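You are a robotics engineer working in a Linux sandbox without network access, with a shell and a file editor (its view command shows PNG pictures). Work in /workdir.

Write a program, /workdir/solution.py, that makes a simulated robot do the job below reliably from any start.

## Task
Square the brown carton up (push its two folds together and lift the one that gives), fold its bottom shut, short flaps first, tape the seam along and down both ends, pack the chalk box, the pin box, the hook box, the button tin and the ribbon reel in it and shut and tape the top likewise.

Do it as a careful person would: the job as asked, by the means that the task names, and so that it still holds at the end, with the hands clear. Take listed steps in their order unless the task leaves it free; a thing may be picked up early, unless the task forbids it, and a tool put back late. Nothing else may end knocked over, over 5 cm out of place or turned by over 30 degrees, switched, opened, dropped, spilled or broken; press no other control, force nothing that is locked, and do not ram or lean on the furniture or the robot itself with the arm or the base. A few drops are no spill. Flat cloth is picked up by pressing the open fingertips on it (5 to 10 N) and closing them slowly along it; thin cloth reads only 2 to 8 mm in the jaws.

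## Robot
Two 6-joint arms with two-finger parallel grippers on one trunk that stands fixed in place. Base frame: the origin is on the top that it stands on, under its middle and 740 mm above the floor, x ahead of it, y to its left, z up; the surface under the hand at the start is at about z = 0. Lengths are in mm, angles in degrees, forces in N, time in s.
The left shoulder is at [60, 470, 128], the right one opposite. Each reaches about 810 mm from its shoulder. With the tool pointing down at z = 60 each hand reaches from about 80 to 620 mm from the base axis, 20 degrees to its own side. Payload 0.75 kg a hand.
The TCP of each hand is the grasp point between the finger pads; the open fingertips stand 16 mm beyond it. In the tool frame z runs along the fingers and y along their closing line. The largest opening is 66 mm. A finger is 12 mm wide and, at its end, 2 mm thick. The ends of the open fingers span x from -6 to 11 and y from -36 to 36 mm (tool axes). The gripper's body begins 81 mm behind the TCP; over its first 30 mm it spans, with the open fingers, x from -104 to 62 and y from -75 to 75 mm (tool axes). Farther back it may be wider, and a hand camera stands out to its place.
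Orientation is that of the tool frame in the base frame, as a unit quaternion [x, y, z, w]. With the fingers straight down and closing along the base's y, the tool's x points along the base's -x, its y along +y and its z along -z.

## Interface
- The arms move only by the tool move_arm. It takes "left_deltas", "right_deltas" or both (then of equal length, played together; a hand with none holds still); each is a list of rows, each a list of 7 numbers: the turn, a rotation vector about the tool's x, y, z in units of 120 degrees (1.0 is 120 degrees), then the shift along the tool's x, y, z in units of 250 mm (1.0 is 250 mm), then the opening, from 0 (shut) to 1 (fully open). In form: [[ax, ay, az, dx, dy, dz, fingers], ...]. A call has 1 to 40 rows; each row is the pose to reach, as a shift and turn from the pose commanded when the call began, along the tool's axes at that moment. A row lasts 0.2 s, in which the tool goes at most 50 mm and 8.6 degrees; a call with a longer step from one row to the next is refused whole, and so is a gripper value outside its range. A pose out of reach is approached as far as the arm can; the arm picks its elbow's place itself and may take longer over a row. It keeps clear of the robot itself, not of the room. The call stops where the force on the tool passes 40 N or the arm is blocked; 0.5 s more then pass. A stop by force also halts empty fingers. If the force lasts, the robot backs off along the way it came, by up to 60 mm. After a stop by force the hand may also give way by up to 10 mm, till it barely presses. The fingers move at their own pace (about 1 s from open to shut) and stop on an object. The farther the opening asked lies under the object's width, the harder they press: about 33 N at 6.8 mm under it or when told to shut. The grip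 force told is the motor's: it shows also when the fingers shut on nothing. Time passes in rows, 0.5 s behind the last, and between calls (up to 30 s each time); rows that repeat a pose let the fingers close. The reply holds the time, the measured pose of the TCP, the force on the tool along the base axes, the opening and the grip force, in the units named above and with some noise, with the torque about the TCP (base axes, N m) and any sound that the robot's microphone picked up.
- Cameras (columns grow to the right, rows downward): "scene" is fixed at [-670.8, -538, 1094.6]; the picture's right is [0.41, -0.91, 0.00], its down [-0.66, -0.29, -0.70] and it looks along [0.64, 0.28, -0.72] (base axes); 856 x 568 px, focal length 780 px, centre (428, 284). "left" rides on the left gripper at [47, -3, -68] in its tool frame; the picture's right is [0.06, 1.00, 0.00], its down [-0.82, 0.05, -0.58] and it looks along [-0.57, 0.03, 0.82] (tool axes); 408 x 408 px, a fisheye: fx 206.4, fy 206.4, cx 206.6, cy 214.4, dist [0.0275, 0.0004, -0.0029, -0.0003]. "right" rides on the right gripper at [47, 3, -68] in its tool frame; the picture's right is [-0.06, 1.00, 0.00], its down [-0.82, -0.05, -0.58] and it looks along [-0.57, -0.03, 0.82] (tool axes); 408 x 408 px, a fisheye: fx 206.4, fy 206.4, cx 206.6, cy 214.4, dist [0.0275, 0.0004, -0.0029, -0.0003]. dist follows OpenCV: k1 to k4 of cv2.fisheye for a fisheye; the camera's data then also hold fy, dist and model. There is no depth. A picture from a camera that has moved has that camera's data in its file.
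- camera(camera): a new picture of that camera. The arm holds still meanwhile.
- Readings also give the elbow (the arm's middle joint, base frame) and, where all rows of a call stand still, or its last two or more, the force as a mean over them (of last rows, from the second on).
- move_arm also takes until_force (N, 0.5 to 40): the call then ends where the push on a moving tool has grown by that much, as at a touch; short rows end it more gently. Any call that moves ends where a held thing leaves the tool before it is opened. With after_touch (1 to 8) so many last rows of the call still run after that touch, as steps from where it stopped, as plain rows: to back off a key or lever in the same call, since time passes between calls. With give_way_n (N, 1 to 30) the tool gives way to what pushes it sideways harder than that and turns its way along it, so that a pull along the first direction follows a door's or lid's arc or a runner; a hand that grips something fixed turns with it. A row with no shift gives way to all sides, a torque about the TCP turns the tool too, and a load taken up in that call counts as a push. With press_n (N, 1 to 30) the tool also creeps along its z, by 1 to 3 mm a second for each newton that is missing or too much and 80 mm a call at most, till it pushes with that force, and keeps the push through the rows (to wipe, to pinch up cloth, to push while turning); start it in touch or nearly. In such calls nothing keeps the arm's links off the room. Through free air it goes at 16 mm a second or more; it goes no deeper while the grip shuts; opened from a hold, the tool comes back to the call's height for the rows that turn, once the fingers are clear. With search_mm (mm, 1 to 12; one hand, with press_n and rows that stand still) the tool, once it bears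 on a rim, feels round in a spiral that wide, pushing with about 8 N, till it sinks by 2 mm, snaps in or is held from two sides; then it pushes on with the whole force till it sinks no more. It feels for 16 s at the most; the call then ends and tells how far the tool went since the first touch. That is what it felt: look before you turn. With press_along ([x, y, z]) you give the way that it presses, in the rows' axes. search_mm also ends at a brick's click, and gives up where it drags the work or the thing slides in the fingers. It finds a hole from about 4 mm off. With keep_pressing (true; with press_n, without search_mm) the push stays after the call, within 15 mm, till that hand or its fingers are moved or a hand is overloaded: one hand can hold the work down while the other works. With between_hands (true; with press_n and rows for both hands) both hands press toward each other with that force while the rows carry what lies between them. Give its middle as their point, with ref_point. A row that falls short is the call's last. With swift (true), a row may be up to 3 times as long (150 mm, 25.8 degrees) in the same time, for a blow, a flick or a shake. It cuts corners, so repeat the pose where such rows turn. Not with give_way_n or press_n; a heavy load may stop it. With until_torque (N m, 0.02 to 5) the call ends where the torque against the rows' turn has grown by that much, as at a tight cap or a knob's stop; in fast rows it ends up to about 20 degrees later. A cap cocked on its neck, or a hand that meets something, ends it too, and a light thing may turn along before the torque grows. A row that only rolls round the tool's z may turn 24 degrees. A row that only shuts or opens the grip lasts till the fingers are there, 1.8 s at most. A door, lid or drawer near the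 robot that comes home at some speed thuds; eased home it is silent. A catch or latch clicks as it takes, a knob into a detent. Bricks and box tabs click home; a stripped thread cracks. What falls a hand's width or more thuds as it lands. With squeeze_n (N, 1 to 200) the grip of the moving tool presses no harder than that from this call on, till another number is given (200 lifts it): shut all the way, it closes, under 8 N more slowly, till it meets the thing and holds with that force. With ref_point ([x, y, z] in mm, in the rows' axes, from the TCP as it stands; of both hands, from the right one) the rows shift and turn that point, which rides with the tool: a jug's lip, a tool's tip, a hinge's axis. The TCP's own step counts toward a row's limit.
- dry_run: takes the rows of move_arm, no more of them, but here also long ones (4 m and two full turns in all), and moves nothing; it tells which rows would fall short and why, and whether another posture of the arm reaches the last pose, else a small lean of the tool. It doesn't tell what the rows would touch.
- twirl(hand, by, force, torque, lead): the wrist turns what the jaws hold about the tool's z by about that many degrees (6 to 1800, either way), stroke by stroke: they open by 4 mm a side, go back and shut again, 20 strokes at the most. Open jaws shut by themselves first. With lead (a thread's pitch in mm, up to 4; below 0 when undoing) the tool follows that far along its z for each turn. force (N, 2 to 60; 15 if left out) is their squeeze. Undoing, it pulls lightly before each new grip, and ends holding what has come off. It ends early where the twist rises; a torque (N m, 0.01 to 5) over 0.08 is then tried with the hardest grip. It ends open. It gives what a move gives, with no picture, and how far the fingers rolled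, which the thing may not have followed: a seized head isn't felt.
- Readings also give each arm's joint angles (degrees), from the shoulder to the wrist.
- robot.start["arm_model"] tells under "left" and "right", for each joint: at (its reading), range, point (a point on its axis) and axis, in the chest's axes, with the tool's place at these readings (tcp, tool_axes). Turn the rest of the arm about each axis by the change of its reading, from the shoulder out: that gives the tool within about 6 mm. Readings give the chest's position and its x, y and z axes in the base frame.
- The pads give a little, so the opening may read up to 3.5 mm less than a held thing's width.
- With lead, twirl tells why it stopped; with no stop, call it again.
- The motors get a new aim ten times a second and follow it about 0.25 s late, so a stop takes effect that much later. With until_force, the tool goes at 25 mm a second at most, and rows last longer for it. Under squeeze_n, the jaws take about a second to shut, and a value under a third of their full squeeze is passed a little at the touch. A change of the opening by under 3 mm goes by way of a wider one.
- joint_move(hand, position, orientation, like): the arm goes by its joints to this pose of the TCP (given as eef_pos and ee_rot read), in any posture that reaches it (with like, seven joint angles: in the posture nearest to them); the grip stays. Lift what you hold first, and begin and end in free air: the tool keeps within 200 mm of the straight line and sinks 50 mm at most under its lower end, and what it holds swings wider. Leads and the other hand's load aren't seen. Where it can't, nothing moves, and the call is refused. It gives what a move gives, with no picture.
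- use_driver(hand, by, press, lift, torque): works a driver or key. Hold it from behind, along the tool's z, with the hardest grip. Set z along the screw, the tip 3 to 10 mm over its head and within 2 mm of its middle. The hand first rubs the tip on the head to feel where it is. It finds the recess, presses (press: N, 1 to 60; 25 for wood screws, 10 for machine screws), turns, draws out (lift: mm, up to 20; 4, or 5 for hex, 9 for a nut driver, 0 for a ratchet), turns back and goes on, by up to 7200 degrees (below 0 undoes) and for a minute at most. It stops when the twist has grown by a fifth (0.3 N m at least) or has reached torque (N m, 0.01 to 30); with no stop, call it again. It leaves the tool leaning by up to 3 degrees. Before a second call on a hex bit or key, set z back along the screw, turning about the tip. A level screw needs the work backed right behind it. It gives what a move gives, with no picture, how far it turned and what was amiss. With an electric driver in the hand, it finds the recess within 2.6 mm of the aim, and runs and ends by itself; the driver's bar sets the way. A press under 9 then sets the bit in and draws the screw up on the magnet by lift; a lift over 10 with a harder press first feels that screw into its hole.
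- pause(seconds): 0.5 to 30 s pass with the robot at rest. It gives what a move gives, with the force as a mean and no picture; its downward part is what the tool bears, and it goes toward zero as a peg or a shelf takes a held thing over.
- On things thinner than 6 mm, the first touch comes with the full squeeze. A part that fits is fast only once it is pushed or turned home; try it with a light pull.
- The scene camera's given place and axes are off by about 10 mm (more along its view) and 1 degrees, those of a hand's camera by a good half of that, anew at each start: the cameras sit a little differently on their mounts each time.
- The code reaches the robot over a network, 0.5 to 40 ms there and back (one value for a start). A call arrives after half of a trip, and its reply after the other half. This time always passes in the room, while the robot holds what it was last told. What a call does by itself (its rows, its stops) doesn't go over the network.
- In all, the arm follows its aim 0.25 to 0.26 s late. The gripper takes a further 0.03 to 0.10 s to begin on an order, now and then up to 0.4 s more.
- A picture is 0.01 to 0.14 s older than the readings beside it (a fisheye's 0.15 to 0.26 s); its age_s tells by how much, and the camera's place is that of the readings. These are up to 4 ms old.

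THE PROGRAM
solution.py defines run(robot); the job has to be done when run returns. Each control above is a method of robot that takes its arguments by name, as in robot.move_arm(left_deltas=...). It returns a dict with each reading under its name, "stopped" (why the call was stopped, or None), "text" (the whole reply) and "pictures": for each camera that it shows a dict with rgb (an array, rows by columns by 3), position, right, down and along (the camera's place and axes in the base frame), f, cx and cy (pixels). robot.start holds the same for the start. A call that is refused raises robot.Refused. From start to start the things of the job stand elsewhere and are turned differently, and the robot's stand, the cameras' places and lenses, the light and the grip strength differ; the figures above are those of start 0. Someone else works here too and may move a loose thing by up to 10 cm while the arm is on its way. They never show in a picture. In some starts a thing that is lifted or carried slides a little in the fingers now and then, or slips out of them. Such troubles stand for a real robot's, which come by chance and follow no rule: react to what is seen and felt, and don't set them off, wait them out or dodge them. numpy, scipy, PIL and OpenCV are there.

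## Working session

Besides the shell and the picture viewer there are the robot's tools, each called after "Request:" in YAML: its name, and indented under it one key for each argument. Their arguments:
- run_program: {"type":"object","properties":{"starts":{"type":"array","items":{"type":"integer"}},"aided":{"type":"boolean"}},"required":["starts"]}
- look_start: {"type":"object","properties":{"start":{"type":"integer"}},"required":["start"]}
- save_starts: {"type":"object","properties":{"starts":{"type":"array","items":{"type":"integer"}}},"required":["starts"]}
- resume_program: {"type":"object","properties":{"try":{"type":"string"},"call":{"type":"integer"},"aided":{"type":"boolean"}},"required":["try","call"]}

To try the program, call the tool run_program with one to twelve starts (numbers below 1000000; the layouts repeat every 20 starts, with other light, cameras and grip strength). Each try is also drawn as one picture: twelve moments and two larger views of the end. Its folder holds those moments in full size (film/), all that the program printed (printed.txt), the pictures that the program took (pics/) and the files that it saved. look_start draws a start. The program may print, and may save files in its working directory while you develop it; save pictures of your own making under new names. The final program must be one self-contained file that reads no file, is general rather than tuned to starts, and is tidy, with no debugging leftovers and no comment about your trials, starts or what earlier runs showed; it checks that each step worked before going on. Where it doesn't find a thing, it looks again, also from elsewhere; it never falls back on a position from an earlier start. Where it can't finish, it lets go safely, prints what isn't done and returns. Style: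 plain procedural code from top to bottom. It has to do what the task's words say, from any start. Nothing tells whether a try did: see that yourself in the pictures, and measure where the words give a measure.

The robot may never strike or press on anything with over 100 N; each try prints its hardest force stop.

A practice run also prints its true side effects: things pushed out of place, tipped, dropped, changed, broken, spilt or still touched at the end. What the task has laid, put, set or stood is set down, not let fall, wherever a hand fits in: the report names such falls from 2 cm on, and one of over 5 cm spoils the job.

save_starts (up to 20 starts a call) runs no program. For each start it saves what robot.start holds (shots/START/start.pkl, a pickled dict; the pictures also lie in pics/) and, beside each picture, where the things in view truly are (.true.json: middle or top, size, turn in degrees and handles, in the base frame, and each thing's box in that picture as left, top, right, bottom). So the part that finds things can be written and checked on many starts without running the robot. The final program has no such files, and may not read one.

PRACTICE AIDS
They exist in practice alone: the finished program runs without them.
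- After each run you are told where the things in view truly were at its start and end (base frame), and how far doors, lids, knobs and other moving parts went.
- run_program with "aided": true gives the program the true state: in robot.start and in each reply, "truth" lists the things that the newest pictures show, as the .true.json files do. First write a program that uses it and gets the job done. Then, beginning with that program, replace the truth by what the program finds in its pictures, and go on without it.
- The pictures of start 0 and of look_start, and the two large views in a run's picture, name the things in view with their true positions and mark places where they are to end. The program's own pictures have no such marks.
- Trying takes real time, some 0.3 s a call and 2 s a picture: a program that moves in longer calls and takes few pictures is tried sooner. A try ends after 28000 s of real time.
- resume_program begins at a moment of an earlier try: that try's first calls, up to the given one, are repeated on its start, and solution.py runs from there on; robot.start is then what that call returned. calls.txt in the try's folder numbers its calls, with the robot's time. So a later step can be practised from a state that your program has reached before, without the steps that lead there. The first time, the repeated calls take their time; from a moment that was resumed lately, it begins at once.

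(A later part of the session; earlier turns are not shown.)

View /workdir/dev/tmp_079_ver.png

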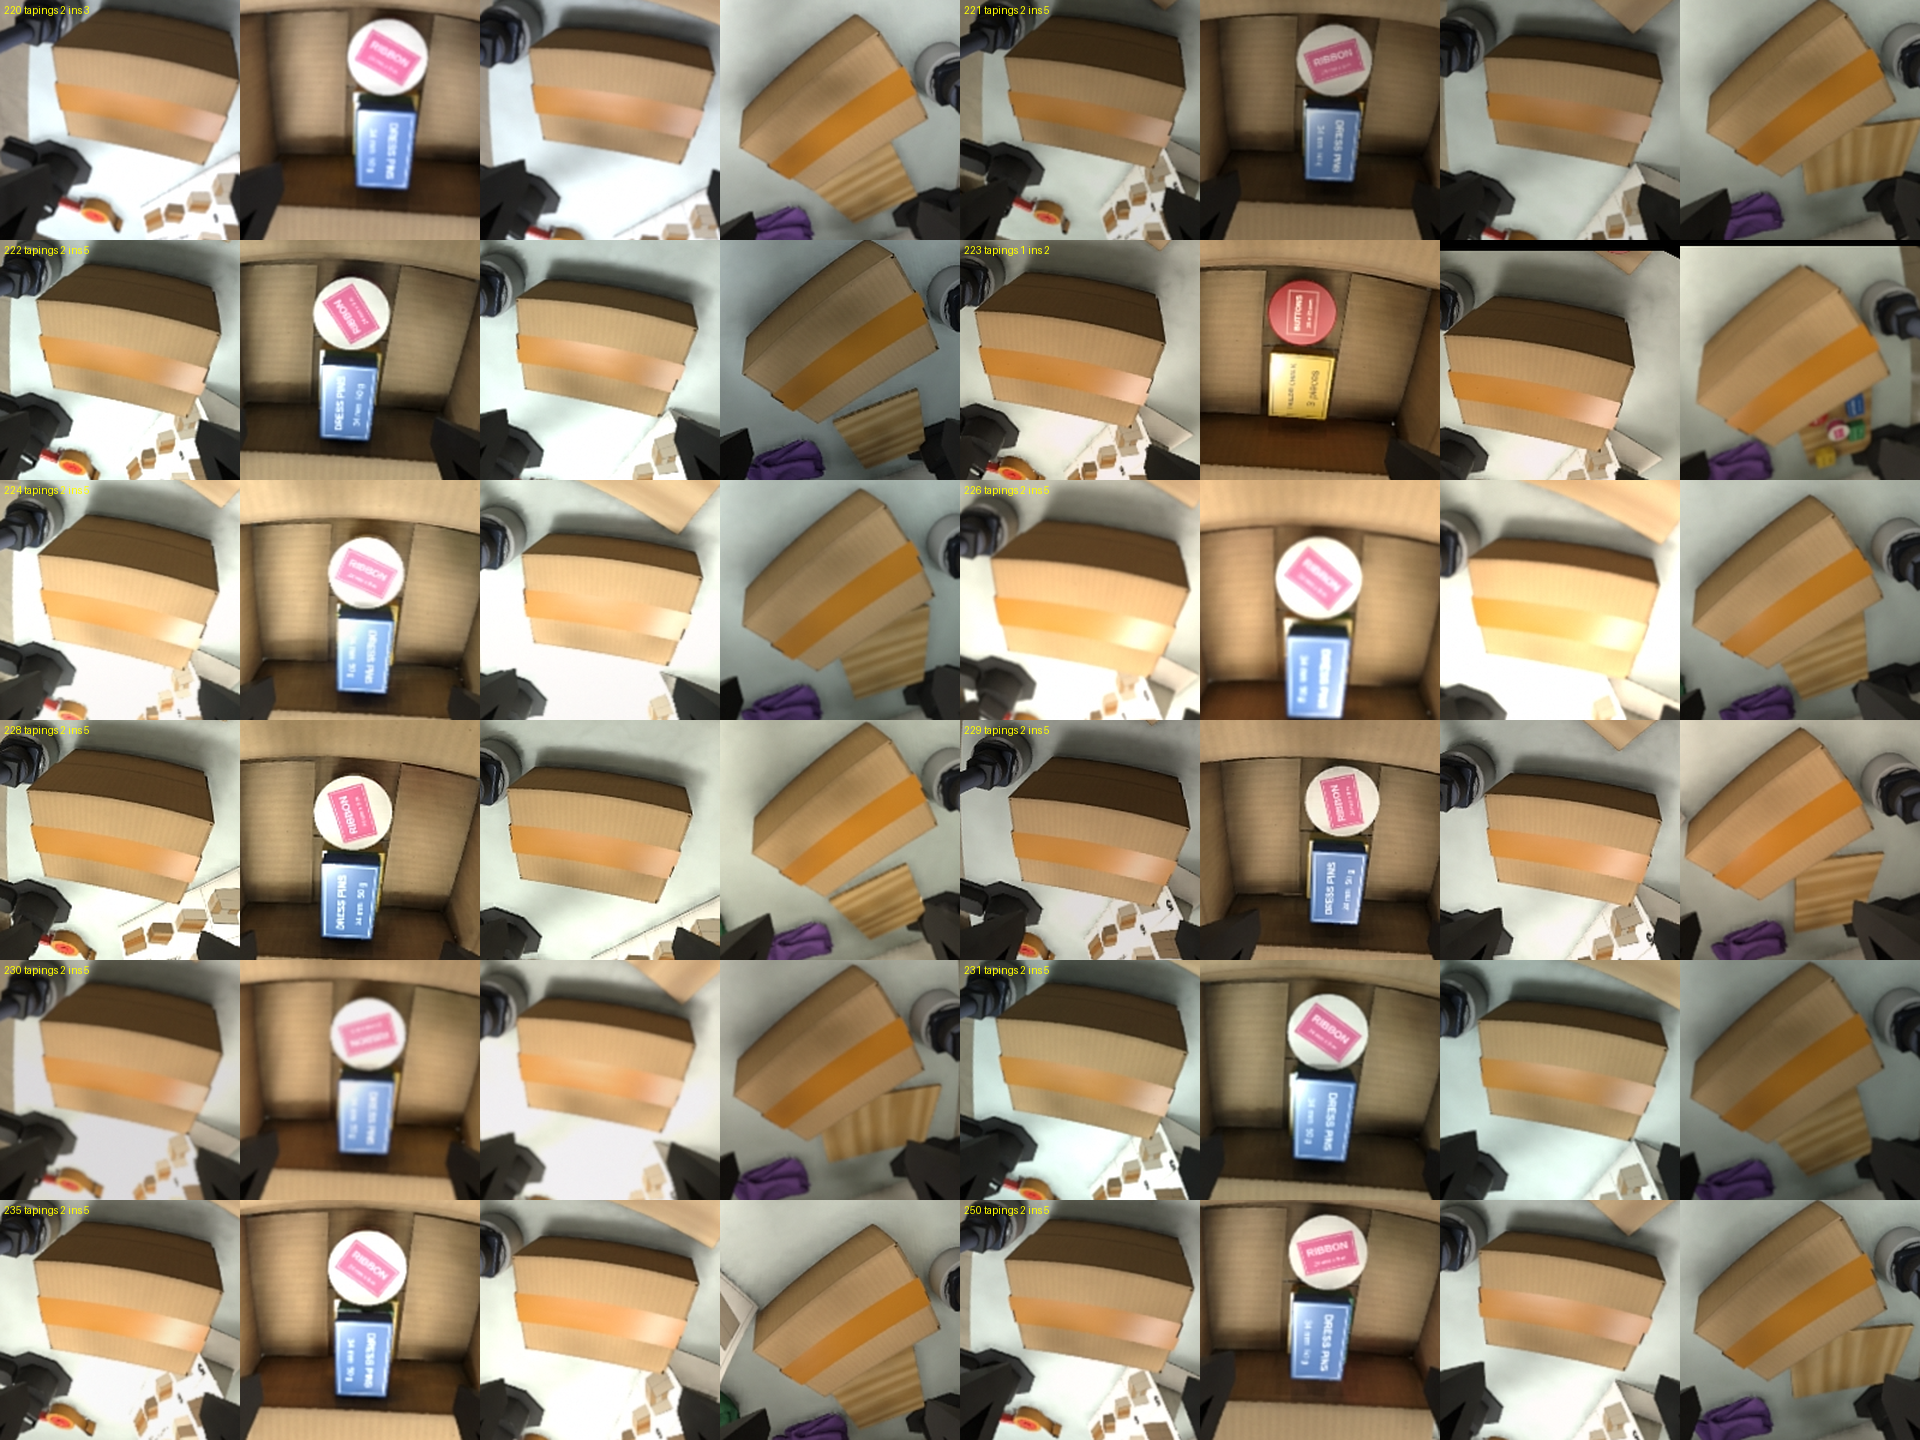

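View /workdir/dev/tmp_079_ins.png

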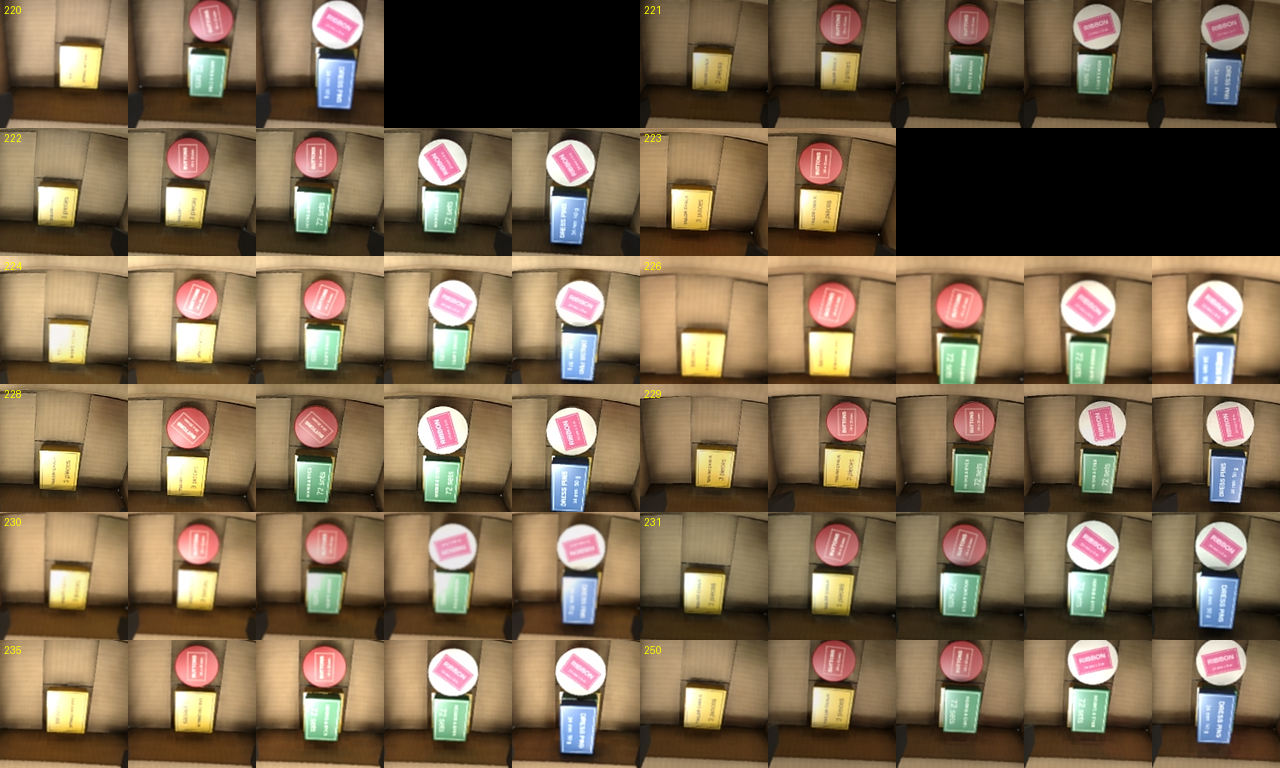

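View /workdir/dev/tmp_079_end.png

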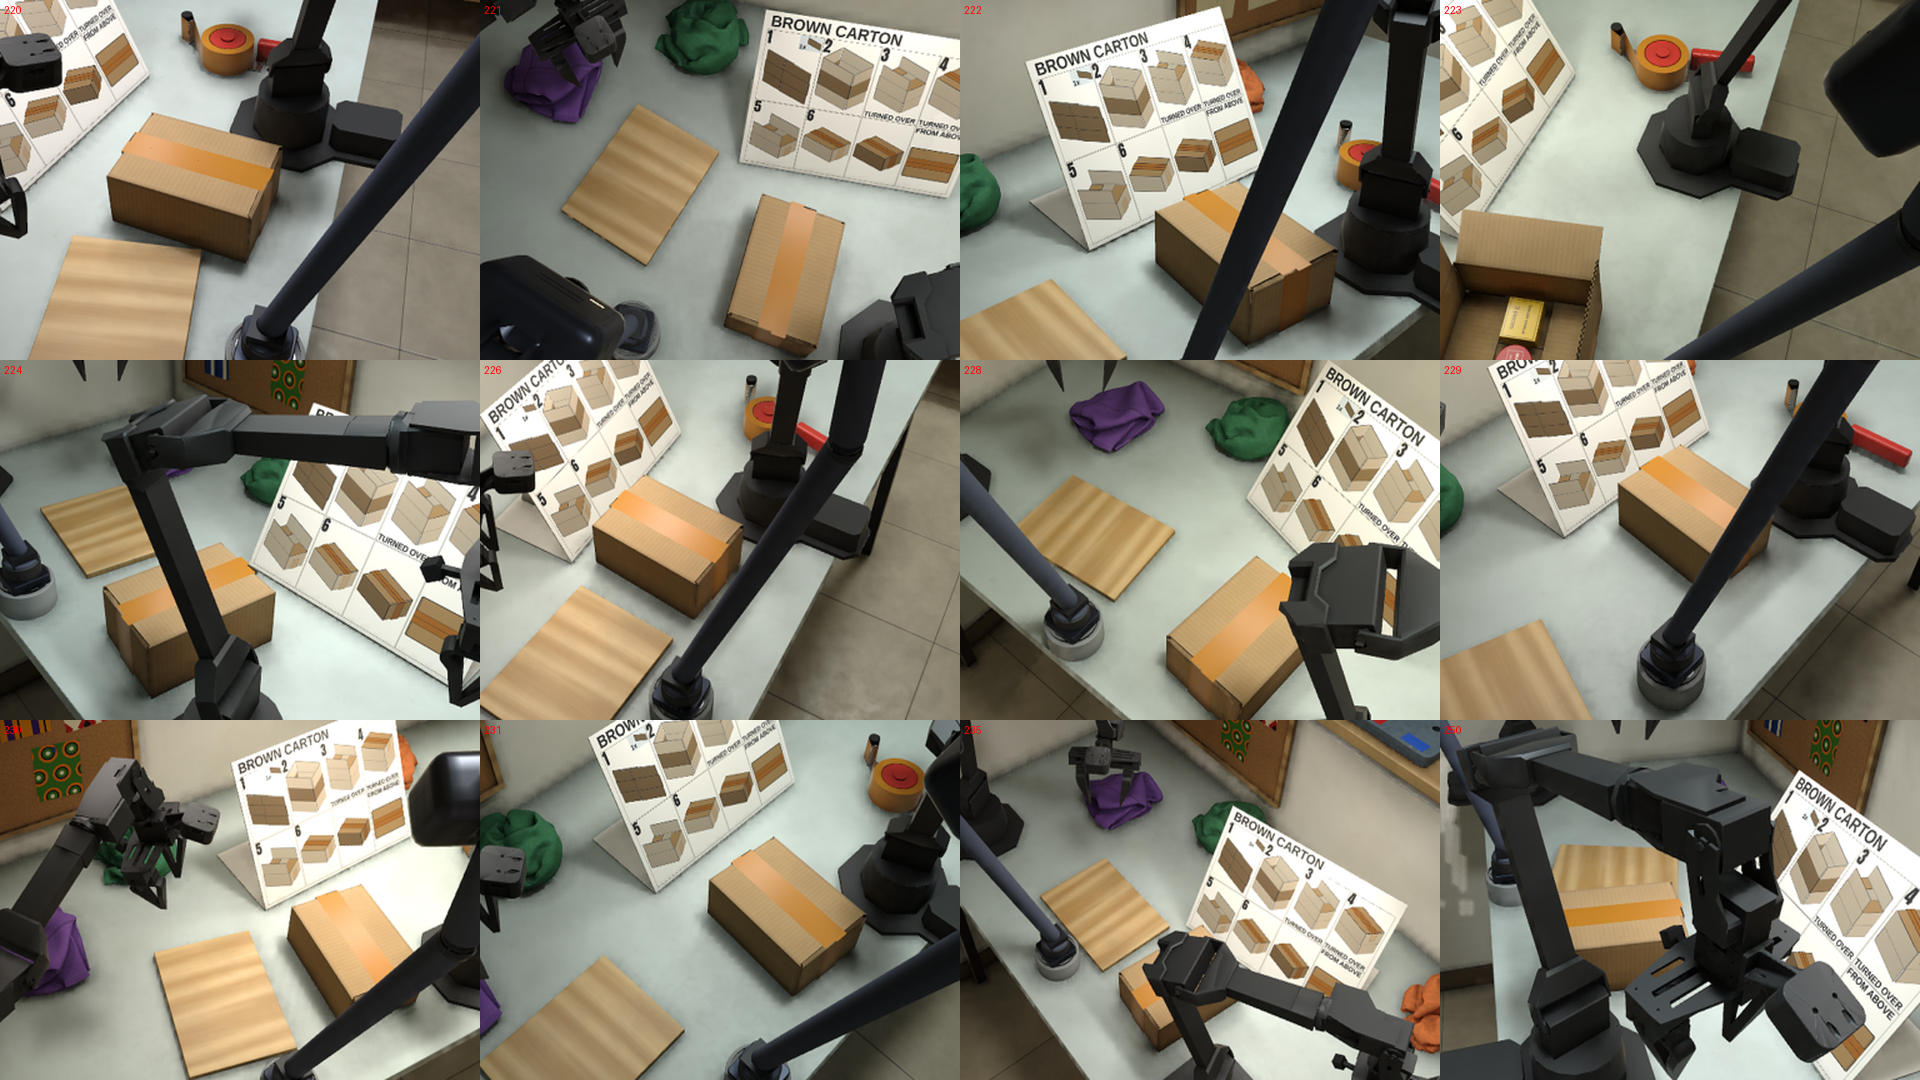

